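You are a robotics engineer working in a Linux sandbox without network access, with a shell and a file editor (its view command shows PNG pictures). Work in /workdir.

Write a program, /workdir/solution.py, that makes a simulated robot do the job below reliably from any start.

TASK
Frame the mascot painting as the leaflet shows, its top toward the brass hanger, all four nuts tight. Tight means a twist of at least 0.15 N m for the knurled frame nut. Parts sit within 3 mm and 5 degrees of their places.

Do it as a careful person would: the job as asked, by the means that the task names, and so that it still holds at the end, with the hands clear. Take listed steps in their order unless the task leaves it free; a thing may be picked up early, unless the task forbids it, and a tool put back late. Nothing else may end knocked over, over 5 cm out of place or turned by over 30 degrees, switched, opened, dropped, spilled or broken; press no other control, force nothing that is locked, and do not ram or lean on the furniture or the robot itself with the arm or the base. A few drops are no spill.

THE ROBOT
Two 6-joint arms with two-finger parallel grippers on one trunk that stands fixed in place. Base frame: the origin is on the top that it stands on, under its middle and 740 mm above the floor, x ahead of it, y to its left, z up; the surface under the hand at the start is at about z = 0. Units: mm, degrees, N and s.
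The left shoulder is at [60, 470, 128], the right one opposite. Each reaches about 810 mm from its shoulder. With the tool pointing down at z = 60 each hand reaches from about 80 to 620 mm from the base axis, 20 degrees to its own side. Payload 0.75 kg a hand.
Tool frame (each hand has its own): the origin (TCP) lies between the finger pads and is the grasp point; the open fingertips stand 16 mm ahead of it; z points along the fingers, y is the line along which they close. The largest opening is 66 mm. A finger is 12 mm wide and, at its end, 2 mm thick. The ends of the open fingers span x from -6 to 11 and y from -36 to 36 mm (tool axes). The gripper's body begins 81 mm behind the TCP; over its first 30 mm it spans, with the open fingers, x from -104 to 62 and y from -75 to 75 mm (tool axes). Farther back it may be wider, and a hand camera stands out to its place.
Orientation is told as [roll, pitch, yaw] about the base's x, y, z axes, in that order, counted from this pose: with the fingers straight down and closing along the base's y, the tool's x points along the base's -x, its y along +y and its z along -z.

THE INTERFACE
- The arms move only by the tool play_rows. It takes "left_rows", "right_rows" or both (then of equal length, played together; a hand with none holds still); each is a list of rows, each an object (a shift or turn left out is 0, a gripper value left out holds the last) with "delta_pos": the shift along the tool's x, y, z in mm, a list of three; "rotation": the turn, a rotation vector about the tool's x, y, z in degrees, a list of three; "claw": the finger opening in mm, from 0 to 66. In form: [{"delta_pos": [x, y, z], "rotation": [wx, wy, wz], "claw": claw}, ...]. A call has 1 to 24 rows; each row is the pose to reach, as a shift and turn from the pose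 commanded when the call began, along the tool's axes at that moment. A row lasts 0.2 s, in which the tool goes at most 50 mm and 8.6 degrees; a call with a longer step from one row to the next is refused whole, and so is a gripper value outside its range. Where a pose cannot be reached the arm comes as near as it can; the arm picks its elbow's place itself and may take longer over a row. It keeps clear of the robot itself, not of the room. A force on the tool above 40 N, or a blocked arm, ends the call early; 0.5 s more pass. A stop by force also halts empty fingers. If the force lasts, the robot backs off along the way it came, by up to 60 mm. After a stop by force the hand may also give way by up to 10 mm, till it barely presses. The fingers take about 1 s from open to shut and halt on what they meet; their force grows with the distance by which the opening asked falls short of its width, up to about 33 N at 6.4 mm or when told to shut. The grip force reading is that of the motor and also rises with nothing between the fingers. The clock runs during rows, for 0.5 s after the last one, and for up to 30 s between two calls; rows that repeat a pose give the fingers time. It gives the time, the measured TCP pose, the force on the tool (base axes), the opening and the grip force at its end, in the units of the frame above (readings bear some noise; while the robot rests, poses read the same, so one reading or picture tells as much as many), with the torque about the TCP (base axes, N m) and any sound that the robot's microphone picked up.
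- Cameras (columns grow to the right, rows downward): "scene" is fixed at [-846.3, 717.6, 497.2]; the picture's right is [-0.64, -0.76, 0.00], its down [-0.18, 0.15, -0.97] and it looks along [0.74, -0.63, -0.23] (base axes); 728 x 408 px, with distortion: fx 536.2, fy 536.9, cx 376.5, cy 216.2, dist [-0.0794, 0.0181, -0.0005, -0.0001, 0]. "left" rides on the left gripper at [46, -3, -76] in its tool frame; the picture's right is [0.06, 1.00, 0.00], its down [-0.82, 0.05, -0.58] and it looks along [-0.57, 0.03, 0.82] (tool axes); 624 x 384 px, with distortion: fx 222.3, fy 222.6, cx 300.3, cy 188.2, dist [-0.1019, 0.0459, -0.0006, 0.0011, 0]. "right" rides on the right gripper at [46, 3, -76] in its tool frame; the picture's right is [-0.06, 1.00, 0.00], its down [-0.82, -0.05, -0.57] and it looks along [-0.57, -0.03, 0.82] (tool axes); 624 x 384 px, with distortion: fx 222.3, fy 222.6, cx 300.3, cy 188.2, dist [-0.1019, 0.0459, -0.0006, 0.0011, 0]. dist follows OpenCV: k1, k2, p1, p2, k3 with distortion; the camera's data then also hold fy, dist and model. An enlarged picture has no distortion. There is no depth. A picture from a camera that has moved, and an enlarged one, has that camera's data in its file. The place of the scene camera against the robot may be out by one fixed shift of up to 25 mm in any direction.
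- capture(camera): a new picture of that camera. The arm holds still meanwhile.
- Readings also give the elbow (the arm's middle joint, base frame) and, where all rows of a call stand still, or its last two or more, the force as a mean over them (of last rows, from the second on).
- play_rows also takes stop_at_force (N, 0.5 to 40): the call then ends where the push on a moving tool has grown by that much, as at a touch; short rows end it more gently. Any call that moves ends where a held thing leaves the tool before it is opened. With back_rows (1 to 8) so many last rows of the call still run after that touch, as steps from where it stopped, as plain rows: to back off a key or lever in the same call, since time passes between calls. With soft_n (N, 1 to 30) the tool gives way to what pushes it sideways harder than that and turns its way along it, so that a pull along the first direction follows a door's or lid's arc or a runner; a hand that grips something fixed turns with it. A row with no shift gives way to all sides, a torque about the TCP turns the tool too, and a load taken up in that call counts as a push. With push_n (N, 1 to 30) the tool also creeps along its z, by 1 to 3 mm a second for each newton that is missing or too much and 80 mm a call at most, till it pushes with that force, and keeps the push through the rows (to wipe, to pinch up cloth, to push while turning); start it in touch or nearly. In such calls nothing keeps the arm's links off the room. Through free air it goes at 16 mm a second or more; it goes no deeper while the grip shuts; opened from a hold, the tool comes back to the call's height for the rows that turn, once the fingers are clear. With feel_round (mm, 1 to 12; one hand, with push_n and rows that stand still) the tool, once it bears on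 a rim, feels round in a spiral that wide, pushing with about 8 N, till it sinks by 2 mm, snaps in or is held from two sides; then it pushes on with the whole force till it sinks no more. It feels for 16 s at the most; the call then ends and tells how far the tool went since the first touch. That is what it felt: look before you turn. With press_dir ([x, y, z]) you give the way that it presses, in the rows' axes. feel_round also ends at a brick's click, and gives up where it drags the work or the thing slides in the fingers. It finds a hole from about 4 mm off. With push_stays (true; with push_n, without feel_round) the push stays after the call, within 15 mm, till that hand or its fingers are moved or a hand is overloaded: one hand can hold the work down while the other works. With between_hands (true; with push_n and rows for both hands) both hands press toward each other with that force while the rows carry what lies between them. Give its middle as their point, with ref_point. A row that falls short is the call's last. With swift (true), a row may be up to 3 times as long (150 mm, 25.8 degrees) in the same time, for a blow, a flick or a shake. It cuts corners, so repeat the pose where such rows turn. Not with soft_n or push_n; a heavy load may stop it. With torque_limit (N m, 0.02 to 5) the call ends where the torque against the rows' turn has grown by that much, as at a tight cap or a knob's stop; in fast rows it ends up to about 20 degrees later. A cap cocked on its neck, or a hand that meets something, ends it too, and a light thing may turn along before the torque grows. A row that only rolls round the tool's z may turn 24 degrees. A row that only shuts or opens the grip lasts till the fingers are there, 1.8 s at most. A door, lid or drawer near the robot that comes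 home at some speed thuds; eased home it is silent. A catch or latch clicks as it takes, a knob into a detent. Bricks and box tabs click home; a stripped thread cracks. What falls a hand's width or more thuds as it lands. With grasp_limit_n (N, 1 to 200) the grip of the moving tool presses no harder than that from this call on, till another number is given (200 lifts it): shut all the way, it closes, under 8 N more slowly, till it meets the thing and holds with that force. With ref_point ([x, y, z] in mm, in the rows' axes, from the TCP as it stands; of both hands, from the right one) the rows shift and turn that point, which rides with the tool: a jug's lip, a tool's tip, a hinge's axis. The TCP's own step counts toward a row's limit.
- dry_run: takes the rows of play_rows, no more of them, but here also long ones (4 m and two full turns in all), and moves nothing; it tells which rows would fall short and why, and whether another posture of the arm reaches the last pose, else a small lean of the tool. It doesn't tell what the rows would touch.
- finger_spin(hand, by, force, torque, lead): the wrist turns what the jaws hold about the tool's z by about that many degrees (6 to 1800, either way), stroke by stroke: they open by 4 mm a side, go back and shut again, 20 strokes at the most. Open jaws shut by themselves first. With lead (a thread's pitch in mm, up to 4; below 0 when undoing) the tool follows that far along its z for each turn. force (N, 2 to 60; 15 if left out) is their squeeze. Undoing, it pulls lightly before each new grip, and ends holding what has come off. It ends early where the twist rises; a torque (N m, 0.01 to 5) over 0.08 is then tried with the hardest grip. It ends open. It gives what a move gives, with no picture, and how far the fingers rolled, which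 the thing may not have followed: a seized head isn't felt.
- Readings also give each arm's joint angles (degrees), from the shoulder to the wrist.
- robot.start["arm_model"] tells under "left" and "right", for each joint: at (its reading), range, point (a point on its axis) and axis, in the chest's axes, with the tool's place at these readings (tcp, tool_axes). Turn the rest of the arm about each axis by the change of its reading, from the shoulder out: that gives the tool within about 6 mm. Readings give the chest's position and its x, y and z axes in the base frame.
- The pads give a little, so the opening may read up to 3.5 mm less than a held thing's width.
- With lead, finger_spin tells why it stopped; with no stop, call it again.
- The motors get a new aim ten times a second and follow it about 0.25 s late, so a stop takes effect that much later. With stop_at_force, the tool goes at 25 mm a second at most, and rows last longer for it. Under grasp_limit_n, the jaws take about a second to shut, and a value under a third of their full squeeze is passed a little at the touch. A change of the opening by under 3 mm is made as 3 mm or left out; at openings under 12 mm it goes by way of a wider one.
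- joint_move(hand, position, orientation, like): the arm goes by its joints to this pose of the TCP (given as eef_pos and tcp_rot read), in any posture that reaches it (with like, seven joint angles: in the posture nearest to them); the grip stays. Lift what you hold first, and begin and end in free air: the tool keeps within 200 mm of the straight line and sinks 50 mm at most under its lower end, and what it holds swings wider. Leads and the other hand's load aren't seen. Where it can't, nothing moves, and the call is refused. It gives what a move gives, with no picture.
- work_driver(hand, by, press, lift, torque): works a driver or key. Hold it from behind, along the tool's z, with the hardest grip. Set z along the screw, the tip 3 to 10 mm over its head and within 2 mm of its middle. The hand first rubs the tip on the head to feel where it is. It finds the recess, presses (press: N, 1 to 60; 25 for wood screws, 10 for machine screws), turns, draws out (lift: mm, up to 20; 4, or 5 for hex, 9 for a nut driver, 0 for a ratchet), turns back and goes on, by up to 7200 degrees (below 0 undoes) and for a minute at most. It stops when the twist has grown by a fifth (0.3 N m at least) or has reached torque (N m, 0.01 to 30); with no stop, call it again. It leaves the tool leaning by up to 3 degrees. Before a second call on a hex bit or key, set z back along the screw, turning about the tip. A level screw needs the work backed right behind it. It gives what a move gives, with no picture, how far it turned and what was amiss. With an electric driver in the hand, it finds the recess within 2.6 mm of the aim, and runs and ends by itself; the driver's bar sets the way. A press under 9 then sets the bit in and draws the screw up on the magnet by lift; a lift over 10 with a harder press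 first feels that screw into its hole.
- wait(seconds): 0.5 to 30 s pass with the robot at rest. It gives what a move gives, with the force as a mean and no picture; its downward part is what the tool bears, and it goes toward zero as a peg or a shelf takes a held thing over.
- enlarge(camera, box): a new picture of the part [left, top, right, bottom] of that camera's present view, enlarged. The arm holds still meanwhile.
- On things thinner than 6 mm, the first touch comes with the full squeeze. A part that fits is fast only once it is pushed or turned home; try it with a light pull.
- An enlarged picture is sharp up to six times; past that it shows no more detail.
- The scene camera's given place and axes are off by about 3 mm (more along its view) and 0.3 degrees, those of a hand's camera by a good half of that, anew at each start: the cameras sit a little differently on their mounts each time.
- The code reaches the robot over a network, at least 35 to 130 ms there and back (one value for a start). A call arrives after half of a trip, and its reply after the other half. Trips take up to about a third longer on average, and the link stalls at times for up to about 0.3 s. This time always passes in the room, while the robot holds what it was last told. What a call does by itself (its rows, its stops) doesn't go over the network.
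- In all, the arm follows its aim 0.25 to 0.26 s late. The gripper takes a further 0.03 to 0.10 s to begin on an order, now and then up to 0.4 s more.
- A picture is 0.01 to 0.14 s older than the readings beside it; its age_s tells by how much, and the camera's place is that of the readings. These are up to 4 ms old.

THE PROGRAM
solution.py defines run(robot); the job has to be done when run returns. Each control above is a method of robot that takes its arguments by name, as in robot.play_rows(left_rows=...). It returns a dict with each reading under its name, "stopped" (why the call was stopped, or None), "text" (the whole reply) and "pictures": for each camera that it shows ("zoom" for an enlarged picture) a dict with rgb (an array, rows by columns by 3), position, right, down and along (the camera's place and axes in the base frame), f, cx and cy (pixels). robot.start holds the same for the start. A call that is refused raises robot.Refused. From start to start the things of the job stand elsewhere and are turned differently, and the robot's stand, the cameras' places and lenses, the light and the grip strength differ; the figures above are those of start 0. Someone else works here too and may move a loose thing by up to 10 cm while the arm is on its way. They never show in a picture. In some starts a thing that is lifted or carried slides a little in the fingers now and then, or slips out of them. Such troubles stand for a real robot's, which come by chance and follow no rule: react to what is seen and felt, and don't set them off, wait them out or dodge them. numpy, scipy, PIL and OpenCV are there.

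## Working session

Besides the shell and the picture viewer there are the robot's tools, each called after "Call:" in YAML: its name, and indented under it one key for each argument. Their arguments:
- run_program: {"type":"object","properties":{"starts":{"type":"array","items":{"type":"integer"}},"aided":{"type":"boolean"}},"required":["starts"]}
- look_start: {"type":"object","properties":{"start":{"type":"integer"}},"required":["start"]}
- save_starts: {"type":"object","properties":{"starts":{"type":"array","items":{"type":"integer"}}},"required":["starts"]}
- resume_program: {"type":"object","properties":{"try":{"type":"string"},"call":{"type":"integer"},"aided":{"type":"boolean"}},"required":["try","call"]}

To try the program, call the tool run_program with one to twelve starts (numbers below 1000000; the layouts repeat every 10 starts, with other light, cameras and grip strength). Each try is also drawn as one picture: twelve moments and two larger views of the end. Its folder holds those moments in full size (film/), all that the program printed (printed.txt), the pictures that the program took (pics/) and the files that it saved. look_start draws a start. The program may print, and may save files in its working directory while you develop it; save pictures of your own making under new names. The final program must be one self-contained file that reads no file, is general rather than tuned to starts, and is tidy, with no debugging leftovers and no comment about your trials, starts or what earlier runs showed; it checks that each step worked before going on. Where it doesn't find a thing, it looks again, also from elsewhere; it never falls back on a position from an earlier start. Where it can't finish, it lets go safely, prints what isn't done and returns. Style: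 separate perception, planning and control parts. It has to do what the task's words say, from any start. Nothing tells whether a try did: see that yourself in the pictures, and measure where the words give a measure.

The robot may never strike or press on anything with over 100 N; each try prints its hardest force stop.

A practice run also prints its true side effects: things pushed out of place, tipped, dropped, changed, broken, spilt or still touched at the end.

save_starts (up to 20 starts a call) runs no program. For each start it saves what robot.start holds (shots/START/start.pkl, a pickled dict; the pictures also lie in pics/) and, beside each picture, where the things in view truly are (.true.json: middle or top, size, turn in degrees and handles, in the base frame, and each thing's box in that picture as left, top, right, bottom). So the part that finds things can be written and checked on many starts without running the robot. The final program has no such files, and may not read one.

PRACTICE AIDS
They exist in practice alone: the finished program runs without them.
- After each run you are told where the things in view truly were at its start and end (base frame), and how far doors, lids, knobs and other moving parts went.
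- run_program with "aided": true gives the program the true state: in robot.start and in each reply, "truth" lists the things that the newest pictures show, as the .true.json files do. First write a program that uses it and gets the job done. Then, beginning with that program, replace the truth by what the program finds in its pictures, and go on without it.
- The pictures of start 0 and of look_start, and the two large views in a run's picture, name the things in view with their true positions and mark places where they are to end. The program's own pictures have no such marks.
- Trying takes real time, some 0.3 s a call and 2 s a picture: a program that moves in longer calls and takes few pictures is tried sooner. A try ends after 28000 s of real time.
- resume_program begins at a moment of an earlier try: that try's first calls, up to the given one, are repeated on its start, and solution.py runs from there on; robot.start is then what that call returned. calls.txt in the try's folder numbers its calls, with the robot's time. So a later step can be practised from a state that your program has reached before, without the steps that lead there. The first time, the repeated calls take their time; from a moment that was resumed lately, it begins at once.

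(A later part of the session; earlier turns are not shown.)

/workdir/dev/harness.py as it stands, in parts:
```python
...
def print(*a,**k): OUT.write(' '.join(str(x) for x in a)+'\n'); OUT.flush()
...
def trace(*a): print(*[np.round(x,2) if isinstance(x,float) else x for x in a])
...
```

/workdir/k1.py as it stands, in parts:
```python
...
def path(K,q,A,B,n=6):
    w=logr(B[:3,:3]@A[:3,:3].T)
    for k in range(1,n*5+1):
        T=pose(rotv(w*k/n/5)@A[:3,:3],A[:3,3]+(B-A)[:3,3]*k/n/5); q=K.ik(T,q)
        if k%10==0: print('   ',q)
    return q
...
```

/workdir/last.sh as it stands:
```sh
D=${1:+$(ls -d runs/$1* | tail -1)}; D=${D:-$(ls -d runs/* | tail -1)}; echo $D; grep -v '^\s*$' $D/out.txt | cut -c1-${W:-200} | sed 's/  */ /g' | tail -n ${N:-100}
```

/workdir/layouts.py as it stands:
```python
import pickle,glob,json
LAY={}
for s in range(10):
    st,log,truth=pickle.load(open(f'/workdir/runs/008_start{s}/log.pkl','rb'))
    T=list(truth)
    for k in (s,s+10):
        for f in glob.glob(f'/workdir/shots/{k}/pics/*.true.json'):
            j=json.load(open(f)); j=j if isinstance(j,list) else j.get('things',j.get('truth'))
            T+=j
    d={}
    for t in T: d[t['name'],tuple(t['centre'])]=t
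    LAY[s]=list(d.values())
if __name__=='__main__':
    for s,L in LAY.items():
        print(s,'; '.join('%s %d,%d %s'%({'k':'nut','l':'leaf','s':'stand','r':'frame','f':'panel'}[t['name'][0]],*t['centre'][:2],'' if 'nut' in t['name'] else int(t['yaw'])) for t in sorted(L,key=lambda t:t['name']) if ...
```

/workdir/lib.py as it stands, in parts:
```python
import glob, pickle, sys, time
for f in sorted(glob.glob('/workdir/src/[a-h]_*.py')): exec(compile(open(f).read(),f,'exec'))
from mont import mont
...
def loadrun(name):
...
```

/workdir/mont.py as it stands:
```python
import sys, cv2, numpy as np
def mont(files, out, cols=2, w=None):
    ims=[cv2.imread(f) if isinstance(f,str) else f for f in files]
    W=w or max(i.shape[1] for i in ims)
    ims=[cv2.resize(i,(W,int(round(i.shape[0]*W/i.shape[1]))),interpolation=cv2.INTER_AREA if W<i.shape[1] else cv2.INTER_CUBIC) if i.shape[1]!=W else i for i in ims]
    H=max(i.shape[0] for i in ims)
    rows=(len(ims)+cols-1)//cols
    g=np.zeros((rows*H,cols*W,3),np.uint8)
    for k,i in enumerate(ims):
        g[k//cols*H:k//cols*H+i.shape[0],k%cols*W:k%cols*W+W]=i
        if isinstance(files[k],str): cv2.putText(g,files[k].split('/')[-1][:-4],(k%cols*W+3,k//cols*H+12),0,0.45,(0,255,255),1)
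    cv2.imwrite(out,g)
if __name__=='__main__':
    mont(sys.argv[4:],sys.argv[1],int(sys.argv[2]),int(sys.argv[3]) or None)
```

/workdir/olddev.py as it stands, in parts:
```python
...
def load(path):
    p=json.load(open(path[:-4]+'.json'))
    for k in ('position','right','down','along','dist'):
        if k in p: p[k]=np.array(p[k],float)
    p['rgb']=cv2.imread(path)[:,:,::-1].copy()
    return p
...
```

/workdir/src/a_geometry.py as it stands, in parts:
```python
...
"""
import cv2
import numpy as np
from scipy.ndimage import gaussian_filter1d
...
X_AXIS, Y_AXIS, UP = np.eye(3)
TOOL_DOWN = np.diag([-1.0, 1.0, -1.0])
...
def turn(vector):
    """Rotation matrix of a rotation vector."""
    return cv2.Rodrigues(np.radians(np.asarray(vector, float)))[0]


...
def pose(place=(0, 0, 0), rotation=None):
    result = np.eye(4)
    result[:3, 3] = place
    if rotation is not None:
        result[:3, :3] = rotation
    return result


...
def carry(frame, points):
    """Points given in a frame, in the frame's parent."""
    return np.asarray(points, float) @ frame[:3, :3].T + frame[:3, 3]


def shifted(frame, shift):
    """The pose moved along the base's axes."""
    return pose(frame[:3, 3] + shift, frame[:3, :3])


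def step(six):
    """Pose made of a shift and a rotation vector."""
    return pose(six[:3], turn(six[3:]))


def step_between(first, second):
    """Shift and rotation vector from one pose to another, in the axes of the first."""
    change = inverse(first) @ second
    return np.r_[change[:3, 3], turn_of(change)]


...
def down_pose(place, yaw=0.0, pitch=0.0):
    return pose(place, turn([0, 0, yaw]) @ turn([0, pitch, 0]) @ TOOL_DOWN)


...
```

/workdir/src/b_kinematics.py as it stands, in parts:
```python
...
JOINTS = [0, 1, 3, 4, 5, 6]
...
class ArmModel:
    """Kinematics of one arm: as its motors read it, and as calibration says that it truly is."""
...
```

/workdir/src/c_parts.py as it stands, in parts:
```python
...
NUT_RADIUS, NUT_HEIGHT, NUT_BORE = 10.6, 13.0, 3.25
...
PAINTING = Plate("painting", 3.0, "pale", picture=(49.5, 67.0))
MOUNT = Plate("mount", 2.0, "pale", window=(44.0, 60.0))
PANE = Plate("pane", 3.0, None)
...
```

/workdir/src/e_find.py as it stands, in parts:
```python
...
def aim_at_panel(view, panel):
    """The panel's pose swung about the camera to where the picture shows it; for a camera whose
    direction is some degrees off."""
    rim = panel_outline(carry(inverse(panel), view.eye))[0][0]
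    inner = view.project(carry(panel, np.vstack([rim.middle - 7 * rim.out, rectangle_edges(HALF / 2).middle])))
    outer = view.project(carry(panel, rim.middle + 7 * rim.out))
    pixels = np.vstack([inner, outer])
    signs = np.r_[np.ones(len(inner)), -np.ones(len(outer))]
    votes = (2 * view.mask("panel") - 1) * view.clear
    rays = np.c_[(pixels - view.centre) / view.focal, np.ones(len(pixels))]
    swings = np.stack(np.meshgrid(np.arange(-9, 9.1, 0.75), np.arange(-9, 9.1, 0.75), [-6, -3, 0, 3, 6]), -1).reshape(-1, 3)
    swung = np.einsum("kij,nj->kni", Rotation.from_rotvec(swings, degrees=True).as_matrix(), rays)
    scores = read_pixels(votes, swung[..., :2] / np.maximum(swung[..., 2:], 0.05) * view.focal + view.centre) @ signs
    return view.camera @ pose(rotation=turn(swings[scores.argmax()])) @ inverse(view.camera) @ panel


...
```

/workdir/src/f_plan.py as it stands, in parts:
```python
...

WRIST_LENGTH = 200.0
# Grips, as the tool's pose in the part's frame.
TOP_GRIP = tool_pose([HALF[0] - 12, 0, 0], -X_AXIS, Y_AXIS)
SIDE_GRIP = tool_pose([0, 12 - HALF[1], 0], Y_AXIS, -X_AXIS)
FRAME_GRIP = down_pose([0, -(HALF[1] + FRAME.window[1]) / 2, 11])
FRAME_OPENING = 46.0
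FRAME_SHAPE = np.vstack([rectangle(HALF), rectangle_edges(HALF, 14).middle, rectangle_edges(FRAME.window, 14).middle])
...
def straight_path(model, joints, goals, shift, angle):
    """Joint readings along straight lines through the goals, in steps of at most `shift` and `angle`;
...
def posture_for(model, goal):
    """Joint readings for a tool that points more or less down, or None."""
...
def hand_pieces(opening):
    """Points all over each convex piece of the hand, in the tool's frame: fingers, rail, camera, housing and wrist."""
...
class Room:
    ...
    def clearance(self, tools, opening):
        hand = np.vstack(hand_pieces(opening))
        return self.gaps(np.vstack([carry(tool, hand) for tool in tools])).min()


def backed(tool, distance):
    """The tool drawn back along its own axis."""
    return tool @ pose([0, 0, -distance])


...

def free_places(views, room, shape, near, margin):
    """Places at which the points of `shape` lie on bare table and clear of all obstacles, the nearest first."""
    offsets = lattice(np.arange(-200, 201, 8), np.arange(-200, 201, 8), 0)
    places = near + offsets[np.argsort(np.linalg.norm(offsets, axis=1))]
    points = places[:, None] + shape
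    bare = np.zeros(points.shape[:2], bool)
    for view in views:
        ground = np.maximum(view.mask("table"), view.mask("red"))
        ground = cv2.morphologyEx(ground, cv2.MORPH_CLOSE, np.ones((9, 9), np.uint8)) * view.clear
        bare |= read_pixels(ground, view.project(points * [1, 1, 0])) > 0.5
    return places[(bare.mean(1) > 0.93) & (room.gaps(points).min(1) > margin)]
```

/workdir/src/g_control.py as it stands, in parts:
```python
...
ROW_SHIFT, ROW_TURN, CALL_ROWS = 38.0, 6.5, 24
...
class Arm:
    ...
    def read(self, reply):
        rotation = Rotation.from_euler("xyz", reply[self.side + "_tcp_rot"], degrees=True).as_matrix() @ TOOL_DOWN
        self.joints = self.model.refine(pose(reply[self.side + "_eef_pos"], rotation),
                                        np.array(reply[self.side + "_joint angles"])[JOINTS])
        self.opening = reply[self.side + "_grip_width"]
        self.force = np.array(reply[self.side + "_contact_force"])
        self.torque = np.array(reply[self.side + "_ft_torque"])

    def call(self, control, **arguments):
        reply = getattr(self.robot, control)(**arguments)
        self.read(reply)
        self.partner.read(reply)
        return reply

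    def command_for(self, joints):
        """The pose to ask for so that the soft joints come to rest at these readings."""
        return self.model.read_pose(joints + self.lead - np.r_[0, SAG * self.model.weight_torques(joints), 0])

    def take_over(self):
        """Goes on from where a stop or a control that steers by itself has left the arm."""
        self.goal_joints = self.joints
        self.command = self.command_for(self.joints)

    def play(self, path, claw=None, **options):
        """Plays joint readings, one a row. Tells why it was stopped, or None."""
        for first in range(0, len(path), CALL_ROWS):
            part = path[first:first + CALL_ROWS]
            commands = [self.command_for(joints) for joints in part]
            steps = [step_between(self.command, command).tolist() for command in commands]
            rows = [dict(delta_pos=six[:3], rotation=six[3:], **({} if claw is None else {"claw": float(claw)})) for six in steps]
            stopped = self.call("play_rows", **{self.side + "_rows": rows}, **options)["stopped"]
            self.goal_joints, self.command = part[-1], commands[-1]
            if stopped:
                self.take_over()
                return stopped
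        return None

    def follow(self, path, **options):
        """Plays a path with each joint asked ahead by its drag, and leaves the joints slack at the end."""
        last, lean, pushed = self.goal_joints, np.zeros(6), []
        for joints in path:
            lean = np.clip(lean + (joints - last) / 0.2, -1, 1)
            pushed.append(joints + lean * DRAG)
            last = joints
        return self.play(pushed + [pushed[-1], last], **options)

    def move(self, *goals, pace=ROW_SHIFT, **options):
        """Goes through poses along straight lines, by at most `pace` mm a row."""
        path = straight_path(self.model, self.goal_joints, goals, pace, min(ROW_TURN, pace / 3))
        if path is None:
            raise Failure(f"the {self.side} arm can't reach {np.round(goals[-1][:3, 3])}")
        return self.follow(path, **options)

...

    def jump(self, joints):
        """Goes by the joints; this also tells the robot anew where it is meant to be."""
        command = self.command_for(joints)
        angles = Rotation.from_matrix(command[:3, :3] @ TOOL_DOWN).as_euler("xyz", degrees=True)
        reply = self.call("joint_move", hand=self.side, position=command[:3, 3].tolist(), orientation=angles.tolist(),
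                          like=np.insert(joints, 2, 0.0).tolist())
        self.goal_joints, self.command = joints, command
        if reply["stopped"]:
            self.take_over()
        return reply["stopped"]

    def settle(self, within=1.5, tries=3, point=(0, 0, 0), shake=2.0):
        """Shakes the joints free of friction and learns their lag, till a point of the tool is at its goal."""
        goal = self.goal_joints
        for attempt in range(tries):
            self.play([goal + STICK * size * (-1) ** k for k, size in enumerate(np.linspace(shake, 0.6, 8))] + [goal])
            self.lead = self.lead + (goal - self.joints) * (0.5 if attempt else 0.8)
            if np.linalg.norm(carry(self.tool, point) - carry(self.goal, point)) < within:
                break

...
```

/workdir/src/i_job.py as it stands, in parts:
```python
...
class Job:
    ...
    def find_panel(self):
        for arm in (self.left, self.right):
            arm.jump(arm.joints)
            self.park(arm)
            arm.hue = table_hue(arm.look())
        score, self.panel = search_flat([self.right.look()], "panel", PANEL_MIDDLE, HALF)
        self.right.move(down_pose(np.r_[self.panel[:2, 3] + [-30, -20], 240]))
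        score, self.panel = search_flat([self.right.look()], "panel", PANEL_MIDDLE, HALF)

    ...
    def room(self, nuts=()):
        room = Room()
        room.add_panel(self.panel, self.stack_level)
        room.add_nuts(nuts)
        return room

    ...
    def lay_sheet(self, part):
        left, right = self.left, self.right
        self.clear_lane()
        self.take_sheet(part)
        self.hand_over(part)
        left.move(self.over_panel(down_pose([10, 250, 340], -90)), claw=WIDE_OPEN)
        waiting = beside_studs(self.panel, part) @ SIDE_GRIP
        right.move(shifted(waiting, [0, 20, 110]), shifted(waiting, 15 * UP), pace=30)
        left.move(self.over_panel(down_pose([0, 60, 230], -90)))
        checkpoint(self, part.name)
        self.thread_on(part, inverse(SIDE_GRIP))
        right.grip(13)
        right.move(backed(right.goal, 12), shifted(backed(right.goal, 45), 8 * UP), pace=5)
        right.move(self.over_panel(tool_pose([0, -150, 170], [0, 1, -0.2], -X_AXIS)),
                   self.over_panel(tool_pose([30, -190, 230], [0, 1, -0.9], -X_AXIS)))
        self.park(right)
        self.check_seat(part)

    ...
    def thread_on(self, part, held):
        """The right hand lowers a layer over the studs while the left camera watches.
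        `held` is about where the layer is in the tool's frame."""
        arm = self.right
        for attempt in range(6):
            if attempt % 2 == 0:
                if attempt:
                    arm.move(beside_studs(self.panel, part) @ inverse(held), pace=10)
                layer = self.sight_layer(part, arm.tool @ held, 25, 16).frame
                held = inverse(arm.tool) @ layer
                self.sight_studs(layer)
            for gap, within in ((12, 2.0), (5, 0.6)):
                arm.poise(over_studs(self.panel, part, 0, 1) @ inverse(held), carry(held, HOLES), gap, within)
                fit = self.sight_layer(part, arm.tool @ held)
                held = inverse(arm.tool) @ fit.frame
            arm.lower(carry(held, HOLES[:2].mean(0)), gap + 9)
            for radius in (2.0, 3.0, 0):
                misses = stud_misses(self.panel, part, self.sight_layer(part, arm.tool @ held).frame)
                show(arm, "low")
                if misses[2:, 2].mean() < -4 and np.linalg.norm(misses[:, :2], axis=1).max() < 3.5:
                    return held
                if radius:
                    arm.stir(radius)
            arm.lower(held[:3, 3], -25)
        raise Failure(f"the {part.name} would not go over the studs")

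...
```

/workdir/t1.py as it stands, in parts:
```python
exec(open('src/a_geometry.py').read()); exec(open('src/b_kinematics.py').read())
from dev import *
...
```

```bash
cd /workdir && sh last.sh 021_start9 | tail -n +11; sh last.sh 021_start4 | tail -n +11
```

```text
stand fit 19 0.84 [-0.15 -0.43 -0.24 -0.06 0.01 -0.02]
sheet fit 0.94 [ 0.14 -1.39 -0.07 0.07 -0. -0. ]
at sheet l t82 p [191.9 134.7 153.1] dp [-0. -0.9 -1.4] dq [-0.04 0.23 -0.01 0.18 -0.19 -0.05] F [ 0.7 -3.1 -0.5] M [0.05 0.01 0.02] w 29.9
lifted l t88 p [192.9 136.1 378.8] dp [ 0.6 -0.5 -0.7] dq [-0.03 0.11 0.01 -0.08 -0.05 -0.11] F [ 0.6 0. -0.5] M [ 0.06 -0.04 -0.04] w 2.4
taken r t105 p [200.2 -62.6 366.1] dp [ 0.2 -0.4 -1.2] dq [-0.2 -0. 0.2 0.36 0.05 -0.44] F [-0.9 -0.7 -0.1] M [-0.02 0.01 -0.05] w 2.4
CHECKPOINT painting call 71 t 117.4 views 21
layer 21 0.8 [ 2.83 0.44 1.81 -0.56 -0.53 -0.25] [[3.2, -44.5, 38.4], [4.8, -45.9, 30.5]]
stack 22 0.72 [ 0.24 -0.42 0.16 -0.14 0.27 -0.1 ] studs 0.88 [ 0.08 0.02 -0.01 -0. -0. 0.01]
layer 24 0.81 [ 0.36 0.41 0.27 -0.1 -0. 0.08] [[1.1, 1.6, 9.7], [1.8, 1.1, 11.9]]
layer 25 0.81 [ 0.02 0.05 0.18 0.11 -0.08 0.03] [[0.5, 0.5, 6.6], [0.7, 0.3, 6.9]]
layer 26 0.83 [ 0.29 0.09 0.7 0.25 -0.13 -0.05] [[-0.2, -1.4, -6.4], [-0.3, -1.6, -15.2]]
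low r t126 p [ 158.8 -141.1 72.4] dp [ 0.5 -0.3 -0.7] dq [-0.21 -0.13 0. -0.23 -0.4 0.01] F [-0.7 -0.7 0.3] M [-0.01 -0.06 -0.03] w 2.4
layer 27 0.83 [-0.59 -1.64 1.46 0.15 -0.48 -0.03] [[-0.6, -1.6, -28.3], [-0.5, -1.7, -26.8]]
[([159.0, -52.0, 54.0], -90.0, 0, [52.0, 55.0])] [([174.0, -51.0, 61.0], -90.0, 0, [40.0, 81.0])]
stand 0.77 [204. 182.] -18.42
stand fit 32 0.81 [ 3.8 -1.97 0.41 -0.23 0.01 -1.03]
sheet fit 0.6 [ 0.15 -0.04 -1.26 -1.04 0.05 0.01]
stand fit 33 0.75 [-0.02 -0.21 -0.11 -0.06 0. 0.12]
sheet fit 0.59 [ 0.08 -1.93 -0.08 -0. 0. 0. ]
at sheet l t155 p [223.2 228.2 154.3] dp [-0.7 1.4 -0. ] dq [-0.07 -0.17 0.18 0.03 0.17 0.25] F [ 1.7 0.3 -0.7] M [-0.05 -0.02 -0.08] w 29.9
lifted l t161 p [223.6 228.3 378.7] dp [-0.6 0.5 -0.7] dq [-0.02 -0.19 0.36 0.09 -0.12 0.26] F [ 1.4 -1.4 1.6] M [ 0.03 0.07 -0.03] w 1.7
taken r t180 p [202.8 -59.1 367. ] dp [ 2.8 3.1 -0.3] dq [-0.25 0.74 -0.67 0.28 0. -0.06] F [1.6 1.8 1.6] M [-0.05 -0.05 0.04] w 1.4
CHECKPOINT mount call 116 t 193.1 views 35
layer 35 0.74 [-1.66 -0.88 2.13 -0.55 -0.4 0.07] [[6.3, -35.2, 45.3], [15.7, -42.9, 49.0]]
stack 36 0.72 [-0.37 -1.07 1.93 -0.33 -0.02 0.08] studs 0.86 [ 0.09 -0.03 -0.02 -0. -0. -0.04]
layer 38 0.76 [ 0.73 0.25 0.23 0.04 -0.23 0.15] [[-0.2, 8.6, 14.5], [-0.1, 8.3, 22.3]]
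layer 39 0.76 [ 0.08 -0.02 -0.11 -0.03 0.13 -0.08] [[-0.9, 8.6, 8.7], [0.2, 7.8, 11.2]]
layer 40 0.8 [ 0.03 0.04 2.23 1.44 -0.87 0. ] [[-2.6, 7.6, -1.3], [-2.5, 7.5, 1.3]]
low r t230 p [ 160. -131.4 81. ] dp [-1.6 8.7 6.2] dq [ 2.19 -0.4 -1.05 2.16 0.25 0.02] F [-1.9 -1.9 1.8] M [ 0.15 -0.06 -0.1 ] w 1.4
layer 41 0.78 [-0.05 0.03 2.86 1.65 -0.96 0.05] [[-2.9, 7.1, -1.1], [-2.1, 6.5, 1.5]]
low r t234 p [ 159.7 -132.2 80.8] dp [-1.9 8. 6. ] dq [ 2.39 -0.58 -0.77 2.64 0.13 0.05] F [-1.8 -1.6 0.6] M [ 0.15 -0.18 -0.08] w 1.4
layer 42 0.8 [-0.07 0. 2.48 1.55 -0.74 0.04] [[-0.8, 9.0, -0.9], [0.4, 8.0, 1.5]]
low r t239 p [ 161.9 -130.5 81.1] dp [0.2 9.7 6.4] dq [ 2.26 -0.57 -1.24 2.61 -0.15 0.2 ] F [ 0.7 -1.6 0.5] M [ 0.11 -0.02 0.03] w 1.4
layer 43 0.79 [-0.27 0.1 0.03 0.06 -0.1 0.03] [[-1.9, 8.9, 14.9], [-1.7, 8.5, 22.7]]
layer 44 0.8 [ 0.25 0.06 0.44 -0.02 0.14 0.03] [[-0.3, 8.8, 10.4], [1.0, 7.8, 14.1]]
layer 45 0.79 [-0.06 0.12 1.96 1.32 -1.03 0.04] [[-2.0, 7.9, -1.2], [-1.8, 7.7, 1.4]]
low r t279 p [ 160.6 -131.4 80.7] dp [-1.3 8.8 5.8] dq [ 2.28 -0.11 -1.08 2.42 0.59 -0.01] F [-0.4 -2.8 -0.1] M [ 0.23 -0.15 -0.03] w 1.4
layer 46 0.78 [-0.01 0.15 2.05 1.4 -0.79 0.09] [[-1.9, 7.4, -0.7], [-1.9, 7.4, 1.4]]
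low r t283 p [ 160.5 -131.8 81. ] dp [-1.4 8.4 6.1] dq [ 2.22 -0.33 -0.98 2.35 0.39 0.06] F [-1.4 -0.3 0.6] M [ 0.03 -0.15 -0.02] w 1.4
layer 47 0.78 [-0.06 0.02 1.42 1.13 -0.6 0.06] [[-1.2, 9.5, 0.3], [-0.5, 9.0, 1.5]]
low r t288 p [ 161.4 -129.9 82. ] dp [-0.5 10.4 7.1] dq [ 2.58 -0.56 -1.26 2.91 0.06 0.32] F [-0.1 1. 3.6] M [-0.04 0.06 -0.04] w 1.4
layer 48 0.76 [-0.34 0.21 -0.27 -0.01 -0.32 0.09] [[-5.4, -35.0, 23.6], [-4.8, -35.5, 22.3]]
stack 49 0.72 [ 0.27 0.19 0.07 -0.13 -0.02 0.06] studs 0.95 [ 0.15 -0. -0.03 -0. -0. -0.1 ]
layer 51 0.78 [-0.18 -0.2 0. -0.02 0.24 -0. ] [[-1.2, 8.5, 14.1], [-0.8, 8.1, 20.4]]
layer 52 0.79 [-0.08 -0.04 0.6 0.17 0.01 -0.02] [[-1.4, 8.1, 10.0], [-1.1, 7.8, 13.7]]
layer 53 0.76 [-0.45 -0.03 1.79 1.45 -0.63 0.19] [[-2.1, 7.4, -1.1], [-1.9, 7.2, 1.6]]
low r t332 p [ 161.6 -131.5 81.1] dp [-0.8 8.6 6.2] dq [ 2.21 -0.52 -0.99 2.46 0.1 0.04] F [-0.3 0.1 0.1] M [ 0.04 -0.13 -0.08] w 1.4
layer 54 0.74 [ 0.04 -0.05 1.65 1.35 -0.57 0.15] [[-2.8, 7.8, -0.7], [-3.1, 7.9, 1.6]]
low r t336 p [ 160.4 -130.9 81.3] dp [-2. 9.2 6.5] dq [ 2.46 -0.47 -1.03 2.52 0.21 0.13] F [-1.9 -1.3 2.6] M [ 0.08 -0.12 -0.14] w 1.4
layer 55 0.77 [ 0.03 0.21 1.3 1.08 -0.41 0.17] [[-1.5, 8.0, -0.3], [-1.5, 7.9, 1.6]]
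low r t341 p [ 161.7 -131.1 81.7] dp [-0.7 9. 6.9] dq [ 2.18 -0.49 -1.1 2.35 0.24 -0.02] F [ 0.7 -1.7 0.9] M [ 0.08 -0.1 0.06] w 1.4
layer 56 0.81 [ 0.02 0.31 -0.63 -0.17 0.06 0.18] [[0.4, 8.9, 14.2], [1.5, 8.0, 20.2]]
layer 57 0.8 [ 0.09 0.13 -0.18 -0.03 -0.2 -0.06] [[-2.4, 8.1, 7.5], [-2.5, 8.2, 10.5]]
layer 58 0.8 [-0.23 -0.14 2.37 1.6 -0.64 0.01] [[-2.2, 7.9, -1.5], [-1.5, 7.4, 1.6]]
low r t381 p [ 161.2 -131.5 81. ] dp [-1. 8.8 6.1] dq [ 2.28 -0.37 -1.05 2.49 0.27 0.08] F [-0.4 -1.2 -0.2] M [ 0.12 -0.11 0.11] w 1.4
layer 59 0.77 [-0.03 -0.11 2.18 1.45 -0.35 0.06] [[-3.1, 7.5, -0.7], [-3.4, 7.8, 1.5]]
low r t385 p [ 160.1 -131.5 81.5] dp [-2.1 8.8 6.6] dq [ 2.29 -0.54 -1.02 2.19 0.17 0.05] F [-1.5 -1.3 2.3] M [ 0.1 -0.01 -0.1 ] w 1.4
layer 60 0.76 [ 0.04 -0.07 1.52 1.02 -0.16 0.09] [[-0.9, 9.0, -0.2], [-0.1, 8.4, 1.6]]
low r t390 p [ 162.1 -130.4 82.2] dp [-0.1 9.9 7.3] dq [ 2.35 -0.53 -1.25 2.67 0.17 -0.14] F [ 0.7 -0.4 2.2] M [-0.06 -0.05 0.04] w 1.4
layer 61 0.78 [-0.25 -0.2 -0.08 0.03 -0.11 0.12] [[-5.7, -36.1, 23.5], [-5.6, -36.2, 22.8]]
stack 62 0.73 [-0.55 -0.02 0.01 -0.03 -0.02 0.11] studs 0.92 [ 0.21 -0.01 -0.03 -0. -0. -0.08]
layer 64 0.77 [ 0.29 0.1 0.02 0.02 0.14 -0. ] [[-2.1, 8.9, 14.8], [-2.6, 9.1, 21.7]]
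layer 65 0.74 [-0.25 -0.03 0.11 -0.02 0.02 0.06] [[-2.1, 8.5, 8.9], [-1.7, 8.2, 11.7]]
layer 66 0.78 [ 0.24 0.09 2.62 1.73 -0.87 -0.11] [[-3.6, 7.9, -1.4], [-3.8, 8.1, 1.6]]
low r t433 p [ 159.2 -131.2 81. ] dp [-2.5 9.1 5.8] dq [ 2.4 -0.43 -1.05 2.26 0.07 0.17] F [-1.9 -1.1 2. ] M [ 0.1 -0.17 -0.16] w 1.4
layer 67 0.79 [ 0.33 0.07 2.82 1.85 -0.79 -0.04] [[-2.9, 8.4, -1.3], [-2.9, 8.3, 1.5]]
low r t438 p [ 159.6 -130.9 81. ] dp [-2.1 9.4 5.8] dq [ 2.54 -0.55 -1.07 2.58 -0.14 0.23] F [-0.7 -1.9 0.5] M [ 0.22 -0.16 -0.02] w 1.4
layer 68 0.77 [ 0.13 -0.07 2.44 1.61 -0.51 0.02] [[-2.2, 8.3, -0.7], [-2.8, 8.8, 1.6]]
low r t442 p [ 160.5 -130.5 81.6] dp [-1.2 9.9 6.4] dq [ 2.19 -0.62 -1.29 2.04 -0.28 0.2 ] F [-0.3 -1.5 0.8] M [ 0.12 -0.1 0.06] w 1.4
layer 69 0.76 [-0.01 0.18 -0.05 0.01 0.03 0.03] [[-2.2, 9.3, 16.1], [-2.5, 9.3, 24.8]]
layer 70 0.76 [ 0.06 -0.07 0.1 0.01 -0.04 -0.02] [[-2.6, 8.5, 10.2], [-2.5, 8.4, 14.3]]
layer 71 0.77 [-0.09 0.08 2.3 1.54 -0.76 0.03] [[-2.6, 8.0, -1.5], [-2.4, 7.8, 1.5]]
low r t482 p [ 160.2 -131.4 80.9] dp [-1.7 9.1 5.8] dq [ 2.39 -0.21 -1.09 2.49 0.41 0.03] F [-1.3 -3.6 0.3] M [ 0.24 -0.09 -0.02] w 1.4
layer 72 0.77 [-0.2 0.06 2.66 1.73 -0.83 0.07] [[-2.4, 8.6, -1.4], [-1.5, 7.9, 1.5]]
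low r t487 p [ 160.4 -131.1 80.9] dp [-1.4 9.4 5.8] dq [ 2.67 -0.45 -1.03 3.04 0.05 0.21] F [-0.4 -1.5 -0.2] M [ 0.24 -0.09 0.01] w 1.4
layer 73 0.8 [ 0.04 0.19 2.32 1.49 -0.46 0.15] [[-3.1, 8.8, -1.1], [-3.9, 9.4, 1.6]]
low r t492 p [ 159.4 -130.3 81.1] dp [-2.4 10.2 6. ] dq [ 2.62 -0.27 -1.24 2.52 0.23 -0.06] F [-1. -0.8 5.2] M [-0.01 -0.1 -0.14] w 1.4
Traceback (most recent call last):
 File "solution.py", line 1516, in run
 experiment(job)
 ~~~~~~~~~~^^^^^
 File "solution.py", line 1525, in experiment
 job.lay_sheet(part); print(truth(job,n),truth(job,'back panel'))
 ~~~~~~~~~~~~~^^^^^^
 File "solution.py", line 1320, in lay_sheet
 self.thread_on(part, inverse(SIDE_GRIP))
 ~~~~~~~~~~~~~~^^^^^^^^^^^^^^^^^^^^^^^^^^
 File "solution.py", line 1372, in thread_on
 raise Failure(f"the {part.name} would not go over the studs")
<run_path>.Failure: the mount would not go over the studs
END t 496.2 calls 337 views 74 cpu 13
sight left 0.77 [2.3 1.7 1. 1.1 1. 1.1 1.2 0.9 1.4 1.8] [158.3 50.02] -0.71
CHECKPOINT cal call 42 t 65.7 views 14
shift frame [ 214.23 -185.47 6. ] 18.93 [ 24. -56. 0.]
frame 17 0.58 [-1.05 0.15 -0.65 0.13 -0.09 0.29]
frame 18 0.79 [-2.71 1.09 1.63 0.37 0.06 0.23]
at frame r t80 p [ 238.5 -268.2 16.8] dp [-0.4 -1.6 -1.1] dq [-0.09 0.14 0.13 -0.12 0.09 0.19] F [-1. -1.3 -2.2] M [ 0.02 -0.07 -0.01] w 45.9
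stand 0.82 [182. 262.] -10.0
stand fit 23 0.8 [ 4.55 -3.7 -0.52 0. -0.01 0.19]
sheet fit 0.8 [ 0.11 -0.17 -0.06 -0.03 0. 0. ]
stand fit 24 0.85 [ 0.76 0.06 0.26 -0.05 0.02 -0.01]
sheet fit 0.94 [ 0.14 -1.76 -0.03 0.03 -0. 0. ]
at sheet l t105 p [177.7 212. 152.7] dp [-0.5 -0.4 -0.9] dq [ 0.12 0.19 -0.01 0.01 -0.01 -0.08] F [-0.3 0.6 -1.7] M [-0.06 -0.02 0.03] w 30.0
lifted l t112 p [178.6 211.4 377.5] dp [ 0.4 -1. -1.1] dq [ 0.02 0.23 -0. -0.02 -0.02 -0.12] F [ 0.3 -1.1 -1. ] M [ 0.04 0.08 -0.07] w 2.2
taken r t128 p [199.9 -61.7 366.3] dp [-0.1 0.5 -0.9] dq [ 0. 0.13 0. 0.1 0.02 -0.09] F [1.1 2. 0.6] M [-0.04 -0.06 -0.05] w 2.2
CHECKPOINT painting call 86 t 141.2 views 26
layer 26 0.83 [ 0.27 -1.92 0.55 -0.36 -0.17 -0.18] [[-0.9, -48.2, 35.5], [0.3, -49.4, 26.9]]
stack 27 0.84 [ 0.34 -0.66 0.32 -0.28 0.23 0.01] studs 0.88 [ 0.09 -0.03 -0. -0. 0. -0.01]
layer 29 0.77 [ 0.57 -0.06 -0.46 -0.29 -0.1 -0.05] [[-0.9, 0.1, 12.0], [-0.6, -0.2, 11.8]]
layer 30 0.8 [ 0.28 0.11 0.36 0.11 0.11 -0.06] [[-0.1, 0.3, 8.0], [0.1, 0.2, 7.6]]
layer 31 0.78 [-0.06 -0.07 0.09 0.22 -0.27 0.04] [[-0.2, -1.1, -8.8], [0.2, -1.5, -16.7]]
low r t151 p [156.9 -37.8 72.9] dp [-0. -0.4 -2.6] dq [ 0.04 0.25 0.05 0.14 -0.14 0.04] F [-0.6 1.9 0.5] M [ 0.06 -0.02 0.01] w 2.2
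layer 32 0.7 [-0.41 -1.3 0.98 0.28 -0.35 -0.13] [[-0.6, -1.1, -28.8], [-0.2, -1.4, -27.2]]
[([159.0, 48.0, 54.0], -90.0, 0, [52.0, 55.0])] [([174.0, 49.0, 61.0], -90.0, 0, [40.0, 81.0])]
stand 0.81 [184. 262.] -7.81
stand fit 37 0.72 [ 1.83 -1.05 0.51 -0.25 0.07 -2.28]
sheet fit 0.67 [ 0.11 0. 0.16 -0.27 0.35 -0.03]
stand fit 38 0.81 [ 1.17 -0.48 -0.28 0.08 0.02 0.22]
sheet fit 0.65 [ 0.16 -5.03 -0.39 -1.44 0.01 0. ]
at sheet l t184 p [194.6 311.3 152.5] dp [-0.2 0.5 -1.8] dq [-0.04 0.25 0.18 0. -0.06 -0.06] F [ 1.5 -0.3 -1.4] M [-0.11 0. -0.03] w 30.0
lifted l t190 p [195.6 314.1 377. ] dp [-0. 1. -2.4] dq [-0.38 0.06 0.49 0.24 0.17 -0.11] F [-0.7 0.4 -3.3] M [-0.03 0. 0.07] w 1.5
taken r t207 p [201.6 -62.3 365.8] dp [ 1.6 -0.1 -1.4] dq [-0.09 0.15 -0.02 -0.29 0.05 0.15] F [0.6 1.7 0.8] M [-0.1 -0.01 0.05] w 1.5
CHECKPOINT mount call 132 t 219.8 views 40
layer 40 0.69 [ 0.5 -0.21 0.63 -0.34 -0.27 -2.46] [[-5.2, -44.0, 35.1], [1.2, -49.3, 27.6]]
stack 41 0.71 [-0.07 -0.74 0.98 -0.08 0.24 -0.13] studs 0.97 [ 0.21 -0.02 -0.04 -0. -0. -0.04]
layer 43 0.79 [ 0.66 0.17 0.03 -0.23 0.03 -0.02] [[1.4, 0.7, 12.9], [1.8, 0.4, 13.3]]
layer 44 0.71 [-0.38 0.01 0.16 0.03 -0.02 -0.03] [[-0.6, 0.2, 6.3], [-0.3, 0.0, 5.2]]
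layer 45 0.78 [ 0.19 -0.18 0.65 0.44 -0.03 -0.01] [[-1.0, -1.0, -9.3], [-0.7, -1.4, -16.8]]
low r t237 p [159.6 -40.2 72.4] dp [-0.4 -0.1 -3.1] dq [ 0.1 0.32 0.01 0.14 -0.21 -0.24] F [ 0.6 0. -0.2] M [ 0.12 -0.1 0.1 ] w 1.5
layer 46 0.73 [-0.85 -0.48 0.79 0.01 -0.71 -0.02] [[-0.9, -0.4, -26.0], [-0.8, -0.5, -24.4]]
[([159.0, 48.0, 56.0], -90.0, 0, [55.0, 58.0])] [([174.0, 49.0, 61.0], -90.0, 0, [40.0, 81.0])]
stand 0.75 [182. 262.] -9.88
stand fit 51 0.97 [ 4.25 -0.81 -0.15 0.05 0.01 -0.26]
stand fit 52 0.92 [ 0.84 -0.49 0.08 0.05 0.01 0.01]
at sheet l t267 p [186.2 263.2 152.4] dp [-0.1 1.4 -1.4] dq [-0.09 0.24 0.08 -0.08 0.28 -0.03] F [ 0.3 -1.1 -1.3] M [-0.03 -0.08 0. ] w 30.0
lifted l t274 p [186.9 261.3 376. ] dp [ 0.7 -0.3 -2.8] dq [ 0. 0.18 0.46 -0.14 -0.08 0.3 ] F [-0.3 2.5 -3.9] M [-0.09 0.04 -0.07] w 2.6
taken r t290 p [200.1 -62.4 365.9] dp [ 0.1 -0.2 -1.3] dq [ 0.07 0.05 0.07 -0.26 0.08 0.12] F [-0.6 0.4 0.1] M [-0.13 0. -0.05] w 2.6
CHECKPOINT pane call 183 t 303.2 views 54
layer 54 0.73 [ 1.22 -0.58 -2.62 -1.1 -1.44 -0.71] [[-0.9, -46.3, 30.7], [1.6, -48.4, 21.8]]
stack 55 0.78 [-0.46 -0.45 1.27 -0.29 -0.06 0.02] studs 0.81 [ 0.09 -0.02 -0.01 0. -0. -0.02]
layer 57 0.6 [ 0.39 0.23 0.91 0.24 0.12 -0.1 ] [[0.1, 0.3, 10.5], [0.2, 0.2, 10.4]]
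layer 58 0.71 [ 0.28 -0.05 0.27 -0.23 0.94 -0. ] [[0.2, 0.1, 8.5], [0.0, 0.2, 4.5]]
layer 59 0.57 [ 0.61 1.22 0.57 -0.05 0.42 0.27] [[1.3, 0.4, -4.1], [1.0, 0.2, -15.8]]
low r t319 p [157. -39.9 79.3] dp [ 0.3 0. -0.4] dq [ 0.11 -0.04 0.04 0.32 -0.19 -0.25] F [-1.2 0.3 0.3] M [ 0.04 -0.02 0. ] w 2.6
layer 60 0.75 [-0.25 0.13 -3.65 0.27 -0.59 -0.03] [[-0.3, 0.2, -28.7], [-0.2, 0.1, -26.6]]
[([160.0, 48.0, 59.0], -90.0, 0, [58.0, 61.0])] [([174.0, 49.0, 61.0], -90.0, 0, [40.0, 81.0])]
CHECKPOINT sheets call 204 t 329.1 views 61
frame 64 0.6 [ 2.2 0.37 -0.79 0.1 -0.15 0.11]
frame 65 0.79 [-3.32 0.8 1.47 0.3 0.02 0.11]
at frame r t345 p [ 275.7 -345.9 17.8] dp [-0.6 -0.4 0.1] dq [-0.06 -0.02 -0. 0.08 0.21 0.01] F [-0.5 -0.6 -0.6] M [ 0.03 -0.03 -0.11] w 45.9
CHECKPOINT frame call 221 t 355.5 views 66
layer 66 0.99 [ 1.21 -1.5 -0.95 -0.13 -0.3 -0.12] [[-0.7, -47.1, 42.1], [-0.7, -47.3, 35.4]]
stack 67 0.76 [-0.32 0.65 -2.74 1.12 0.18 -0.09] studs 0.97 [ 0.48 -0.35 -0.04 -0. 0. -0.07]
layer 69 0.91 [ 0.29 0.31 0.13 -0.12 0.06 0.01] [[-0.1, 2.3, 15.7], [-0.5, 2.7, 16.5]]
layer 70 0.67 [-0.03 1.12 0.3 -0.5 0.21 -0.02] [[-0.1, 2.3, 8.4], [-0.1, 2.3, 5.6]]
layer 71 0.92 [ 0.27 -1.67 -0.26 0.49 -0.16 -0.02] [[0.1, -0.5, -7.3], [-0.1, -0.5, -14.2]]
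low r t371 p [156.3 -36.1 89.8] dp [ 0.1 1.1 -1. ] dq [ 0. 0.15 -0.04 0.05 -0.3 -0.14] F [0.2 0.5 0. ] M [-0.03 0.03 0.03] w 27.4
frame down r t374 p [155.5 -37. 78.6] dp [-0.6 0.9 0.2] dq [ 0.09 0.09 -0.17 0.03 0.03 -0.1 ] F [ 1.4 1.4 -1.6] M [-0.08 0.01 0.02] w 27.4
layer 72 0.84 [-0.4 -0.5 1.61 -0.38 -0.74 0.41] [[0.3, -1.0, -19.7], [-0.9, -0.1, -19.1]]
[([160.0, 48.0, 67.0], -90.0, 0, [61.0, 73.0])] [([174.0, 49.0, 61.0], -90.0, 0, [40.0, 81.0])]
CHECKPOINT framed call 241 t 379.4 views 73
END t 379.4 calls 241 views 73 cpu 12
```

```bash
cd /workdir && sed -i 's/Plate("mount", 2.0/Plate("mount", 2.5/' src/c_parts.py && cat > t9.py <<'E'
from lib import *
st,log,V=loadrun(sys.argv[1]); side=sys.argv[2]; a,b=int(sys.argv[3]),int(sys.argv[4])
M=ArmModel(st,side); C=None
for i,(n,kw,r) in enumerate(log):
    if isinstance(r,str): print(i+1,n,r); continue
    if n=='joint_move' and kw['hand']==side: C=pose(kw['position'],Rotation.from_euler("xyz",kw['orientation'],degrees=True).as_matrix()@TOOL_DOWN)
    if n=='play_rows' and side+'_rows' in kw:
        row=kw[side+'_rows'][-1]; C=C@step(np.r_[row.get('delta_pos',[0,0,0]),row.get('rotation',[0,0,0])])
        T=pose(r[side+'_eef_pos'],Rotation.from_euler("xyz", r[side+"_tcp_rot"], degrees=True).as_matrix() @ TOOL_DOWN)
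        extra=[l for l in r['text'].split('\n') if not l.startswith(('time','left','right','chest'))]
        if a<=i+1<=b: print(i+1,len(kw[side+'_rows']),T[:3,3].round(),(T-C)[:3,3].round(1),step_between(C,T)[3:].round(1),np.array(r[side+'_joint angles'])[JOINTS].round(),' '.join(extra)[:150])
E
python3 t9.py 021_start9 right 88 118 | sed 's/  */ /g'
```

```text
89 11 [ 6. -250. 329.] [-0.1 14.3 -7.3] [ 0.3 -0.4 -0. ] [102. -22. 93. 2. 109. 108.] 
91 6 [ 124. -243. 329.] [-1.1 18.5 -6.8] [0.5 0.1 0.2] [ 73. -21. 91. 2. 108. 78.] 
106 19 [194. -94. 417.] [ 0.3 17.2 -9.9] [0.1 0.8 0.8] [ 59. -12. 79. 24. 73. -24.] 
107 9 [195. -96. 417.] [ 0.5 16. -9.4] [0.2 0.8 0.3] [ 59. -13. 79. 23. 73. -24.] 
108 9 [ 193. -106. 416.] [-0.8 15.7 -9.5] [0.1 0.8 0.2] [ 58. -14. 80. 25. 75. -25.] 
110 8 [200. -61. 369.] [ 1. 16.6 -12.6] [0.1 1.2 0.4] [ 62. -9. 84. 24. 65. -25.] 
111 1 [199. -60. 370.] [ 0.1 17.4 -12.1] [-0. 1. 0.3] [ 62. -9. 84. 24. 65. -25.] 
115 22 [ 179. -177. 132.] [-3.4 13.2 -5.1] [ 0.5 -0.2 0.6] [ 44. 4. 165. 139. 83. -80.] 
```

```bash
cd /workdir && python3 t9.py 021_start9 right 76 88 | sed 's/  */ /g'; python3 - <<'E'
import pickle
st,log,v=pickle.load(open('/workdir/runs/021_start9/log.pkl','rb'))
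print(log[82][2]['text'][-700:]); print(log[82][2].keys())
E
```

```text
77 3 [ 169. -139. 89.] [-1.9 -1.4 -7.1] [ 1.2 -0.2 0.6] [ 53. 21. 159. 145. 90. -85.] 
78 3 [ 170. -138. 92.] [-1.3 -0.9 -5.4] [ 0.9 -0.1 0.5] [ 52. 21. 158. 145. 90. -85.] 
80 12 [ 169. -140. 77.] [-1. -1.2 -6.1] [ 1.2 -0. 0.5] [ 52. 23. 158. 144. 90. -85.] 
82 1 [ 169. -140. 77.] [-1.2 -1.2 -6.1] [1.2 0.1 0.5] [ 52. 23. 158. 144. 90. -85.] 
83 12 [ 169. -167. 82.] [-1. 17.3 -7.5] [0.6 0. 0.5] [ 46. 22. 162. 138. 92. -87.] 
84 10 [ 188. -222. 232.] [-4.6 15.4 -9.6] [0.5 0.8 0.2] [ 36. -38. 136. 47. 58. 25.] 
85 12 [ 124. -257. 327.] [-1.2 14.7 -8.7] [0.7 0.1 0.2] [ 72. -23. 94. 2. 109. 77.] 
87 7 [ 265. -244. 329.] [ 0.5 16.3 -9.5] [0.6 0.5 0.5] [ 47. -8. 79. 2. 108. 52.] 
: 0.1
left_joint angles: [77.2, 23.0, 0.0, 56.5, 0.2, 100.1, -12.2]
left_elbow: [98.1, 302.1, 380.9]
right_eef_pos: [169.1, -167.0, 82.3]
right_tcp_rot: [88.9, 5.9, -2.4]
right_contact_force: [0.4, 1.8, -5.2]
right_ft_torque: [-0.14, 0.08, -0.04]
right_grip_width: 13.6
right_finger_force: 0.2
right_joint angles: [45.6, 21.5, 0.0, 162.4, 137.7, 91.8, -86.8]
right_elbow: [176.0, -352.0, 384.9]
right hand out of reach, approached as far as the arm can: row 7 (row 7: the arm would meet the robot's body; short by 5.0 mm and 0.0 degrees)
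right joints allow a turn about the tool's z of: [260.0, -80.0]
chest position: [0.1, -0.0, 127.9]
chest axes: [[1.0, 0.0, 0.0], [0.0, 1.0, 0.0], [0.0, 0.0, 1.0]]
dict_keys(['stopped', 'text', 'time_s', 'left_eef_pos', 'left_tcp_rot', 'left_contact_force', 'left_ft_torque', 'left_grip_width', 'left_finger_force', 'left_joint angles', 'left_elbow', 'right_eef_pos', 'right_tcp_rot', 'right_contact_force', 'right_ft_torque', 'right_grip_width', 'right_finger_force', 'right_joint angles', 'right_elbow', 'right hand out of reach, approached as far as the arm can', "right joints allow a turn about the tool's z of", 'chest position', 'chest axes', 'truth', 'pictures'])
```

```bash
cd /workdir && cat > ed.py <<'E'
def sub(f,a,b,n=1):
    f='/workdir/src/'+f+'.py' if '.' not in f else f
    s=open(f).read(); assert s.count(a)>=1,('missing',f,a[:60]); assert n==0 or s.count(a)==n,('many',f,a[:60],s.count(a)); open(f,'w').write(s.replace(a,b))
def between(f,a,b,new):
    f='/workdir/src/'+f+'.py' if '.' not in f else f
    s=open(f).read(); i=s.index(a); j=len(s) if b is None else s.index(b,i); open(f,'w').write(s[:i]+new+s[j:])
def add(f,new):
    f='/workdir/src/'+f+'.py'; s=open(f).read().rstrip('\n')+'\n'; open(f,'w').write(s+new.rstrip('\n')+'\n\n\n')
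E
python3 - <<'E'
from ed import *
between('g_control',"    def take_over(","    def follow(",'''    def take_over(self):
        """Goes on from where a stop has left the arm."""
        self.goal_joints, self.command = self.joints, self.command_for(self.joints)
        angles = Rotation.from_matrix(self.command[:3, :3] @ TOOL_DOWN).as_euler("xyz", degrees=True)
        with suppress(self.robot.Refused):
            self.call("joint_move", hand=self.side, position=self.command[:3, 3].tolist(), orientation=angles.tolist(),
                      like=np.insert(self.joints, 2, 0.0).tolist())

    def rows_for(self, path, claw=None):
        steps = [step_between(self.command, self.command_for(joints)).tolist() for joints in path]
        fingers = {} if claw is None else {"claw": float(claw)}
        return {self.side + "_rows": [dict(delta_pos=six[:3], rotation=six[3:], **fingers) for six in steps]}

    def play(self, path, claw=None, **options):
        """Plays joint readings, one a row. Tells why it didn't get through, or None."""
        for first in range(0, len(path), CALL_ROWS):
            part = path[first:first + CALL_ROWS]
            reply = self.call("play_rows", **self.rows_for(part, claw), **options)
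            self.goal_joints, self.command = part[-1], self.command_for(part[-1])
            if reply["stopped"] or "out of reach" in reply["text"]:
                trace("STOP", reply["stopped"], [line for line in reply["text"].split("\\n") if "out of reach" in line])
                self.take_over()
                return reply["stopped"] or "out of reach"
        return None

''')
between('g_control',"    def jump(","    def settle(","")
sub('i_job',"arm.jump(arm.joints)","arm.take_over()")
sub('a_geometry',"import cv2\n","from contextlib import suppress\n\nimport cv2\n")
sub('a_geometry','''def step(six)''','''def swung(frame, point, vector):
    """The pose turned about a point by a rotation vector in the base's axes."""
    return pose(point, turn(vector)) @ shifted(frame, -np.asarray(point))


def step(six)''')
sub('e_find','''    swung = np.einsum''','''    rays = np.einsum''')
sub('e_find','swung[..., :2] / np.maximum(swung[','rays[..., :2] / np.maximum(rays[')
sub('i_job','''        right.move(backed(right.goal, 12), shifted(backed(right.goal, 45), 8 * UP), pace=5)
''','''        tips = carry(right.goal, FINGERTIPS)
        tilted = swung(right.goal, tips, [-6, 0, 0])
        right.move(tilted, shifted(swung(tilted, tips, [0, 0, 12]), [0, -42, 5]), pace=6)
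''')
sub('i_job',"gap + 9)","gap + 6)")
sub('f_plan',"WRIST_LENGTH = 200.0\n","WRIST_LENGTH = 200.0\nFINGERTIPS = np.array([0, 0, 16.0])\n")
sub('f_plan',"FRAME_OPENING = 46.0","FRAME_OPENING, NUT_OPENING = 46.0, 34.0")
sub('f_plan','''def free_places''','''def nut_grip(nut, yaw, tilt):
    """The tool with its pads on the knurl of a standing nut, and its fingertips just off the ground."""
    height = 1.5 + 6 * (np.cos(np.radians(tilt)) + abs(np.sin(np.radians(tilt)))) - NUT_HEIGHT / 2
    return backed(down_pose(nut + height * UP, yaw, tilt), 10)


def nut_approach(grip):
    """The way down to a grip on a nut."""
    near = backed(grip, 22)
    return [shifted(near, 110 * UP), shifted(near, 55 * UP), shifted(near, 25 * UP), near, grip]


def nut_grips(model, room, nut):
    """Yields (yaw, tilt) at which the hand can get at a nut, the upright and roomy ways first."""
    options = []
    for tilt in (0, 20, -20, 35, -35, 50, -50, -56):
        for yaw in range(-180, 180, 15):
            way = nut_approach(nut_grip(nut, yaw, tilt))
            gap = room.clearance(way, NUT_OPENING)
            if gap > 2 and carry(way[-1], np.vstack(hand_pieces(NUT_OPENING)[2:]))[:, 2].min() > 5:
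                options.append((min(gap, 10) - (4 + abs(tilt) / 25 if tilt else 0) - abs(yaw) / 180, yaw, tilt, way))
    for _, yaw, tilt, way in sorted(options, key=lambda option: -option[0]):
        joints = posture_for(model, way[0])
        if joints is not None and abs(joints[5]) < 165 and straight_path(model, joints, way[3:], 40, 10):
            yield yaw, tilt


def free_places''')
E
cat > t8.py <<'E'
from lib import *
from layouts import LAY
st,log,V=loadrun('016_start9'); M=ArmModel(st,'right')
print(LAY[0])
E
python3 t8.py
```

```text
[{'name': 'mascot painting', 'centre': [204.0, 187.0, 86.0], 'size': [200.0, 160.0, 3.0], 'yaw': -6.0, 'tilt': 89, 'foot_top_z': [6.0, 166.0], 'box': [336, -31, 409, 75]}, {'name': 'cream window mount', 'centre': [214.0, 283.0, 86.0], 'size': [200.0, 160.0, 2.0], 'yaw': -6.0, 'tilt': 89, 'foot_top_z': [6.0, 166.0], 'box': [400, -55, 586, 90]}, {'name': 'clear acrylic pane', 'centre': [209.0, 235.0, 86.0], 'size': [200.0, 160.0, 3.0], 'yaw': -6.0, 'tilt': 89, 'foot_top_z': [6.0, 166.0], 'box': [379, -37, 488, 85]}, {'name': 'red picture frame', 'centre': [196.0, -274.0, 6.0], 'size': [200.0, 160.0, 12.0], 'yaw': -99.0, 'tilt': 0, 'foot_top_z': [0.0, 12.0], 'box': [-195, -117, 69, 48]}, {'name': 'knurled frame nut', 'centre': [46.0, -143.0, 7.0], 'size': [22.0, 22.0, 13.0], 'yaw': -96.0, 'tilt': 0, 'foot_top_z': [0.0, 13.0]}, {'name': 'knurled frame nut', 'centre': [39.0, -243.0, 7.0], 'size': [22.0, 22.0, 13.0], 'yaw': -65.0, 'tilt': 0, 'foot_top_z': [0.0, 13.0]}, {'name': 'knurled frame nut', 'centre': [43.0, -319.0, 7.0], 'size': [22.0, 22.0, 13.0], 'yaw': -82.0, 'tilt': 0, 'foot_top_z': [0.0, 13.0]}, {'name': 'knurled frame nut', 'centre': [-24.0, -274.0, 7.0], 'size': [22.0, 22.0, 13.0], 'yaw': -81.0, 'tilt': 0, 'foot_top_z':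 [0.0, 13.0]}, {'name': 'leaflet', 'centre': [425.0, -130.0, 133.0], 'size': [420.0, 193.0, 265.0], 'yaw': -85.0, 'tilt': 0, 'foot_top_z': [0.0, 265.0], 'box': [-156, 53, 273, 407]}, {'name': 'slotted sheet stand', 'centre': [209.0, 233.0, 13.0], 'size': [140.0, 140.0, 26.0], 'yaw': -96.0, 'tilt': 0, 'foot_top_z': [0.0, 26.0], 'box': [325, -34, 457, 52]}, {'name': 'frame back panel', 'centre': [174.0, -50.0, 61.0], 'size': [200.0, 188.0, 41.0], 'yaw': -90.0, 'tilt': 0, 'foot_top_z': [40.0, 81.0], 'box': [-15, -62, 235, 27]}, {'name': 'leaflet', 'centre': [424.0, -130.0, 133.0], 'size': [420.0, 193.0, 265.0], 'yaw': -85.0, 'tilt': 0, 'foot_top_z': [0.0, 265.0], 'box': [-136, 46, 279, 352]}]
```

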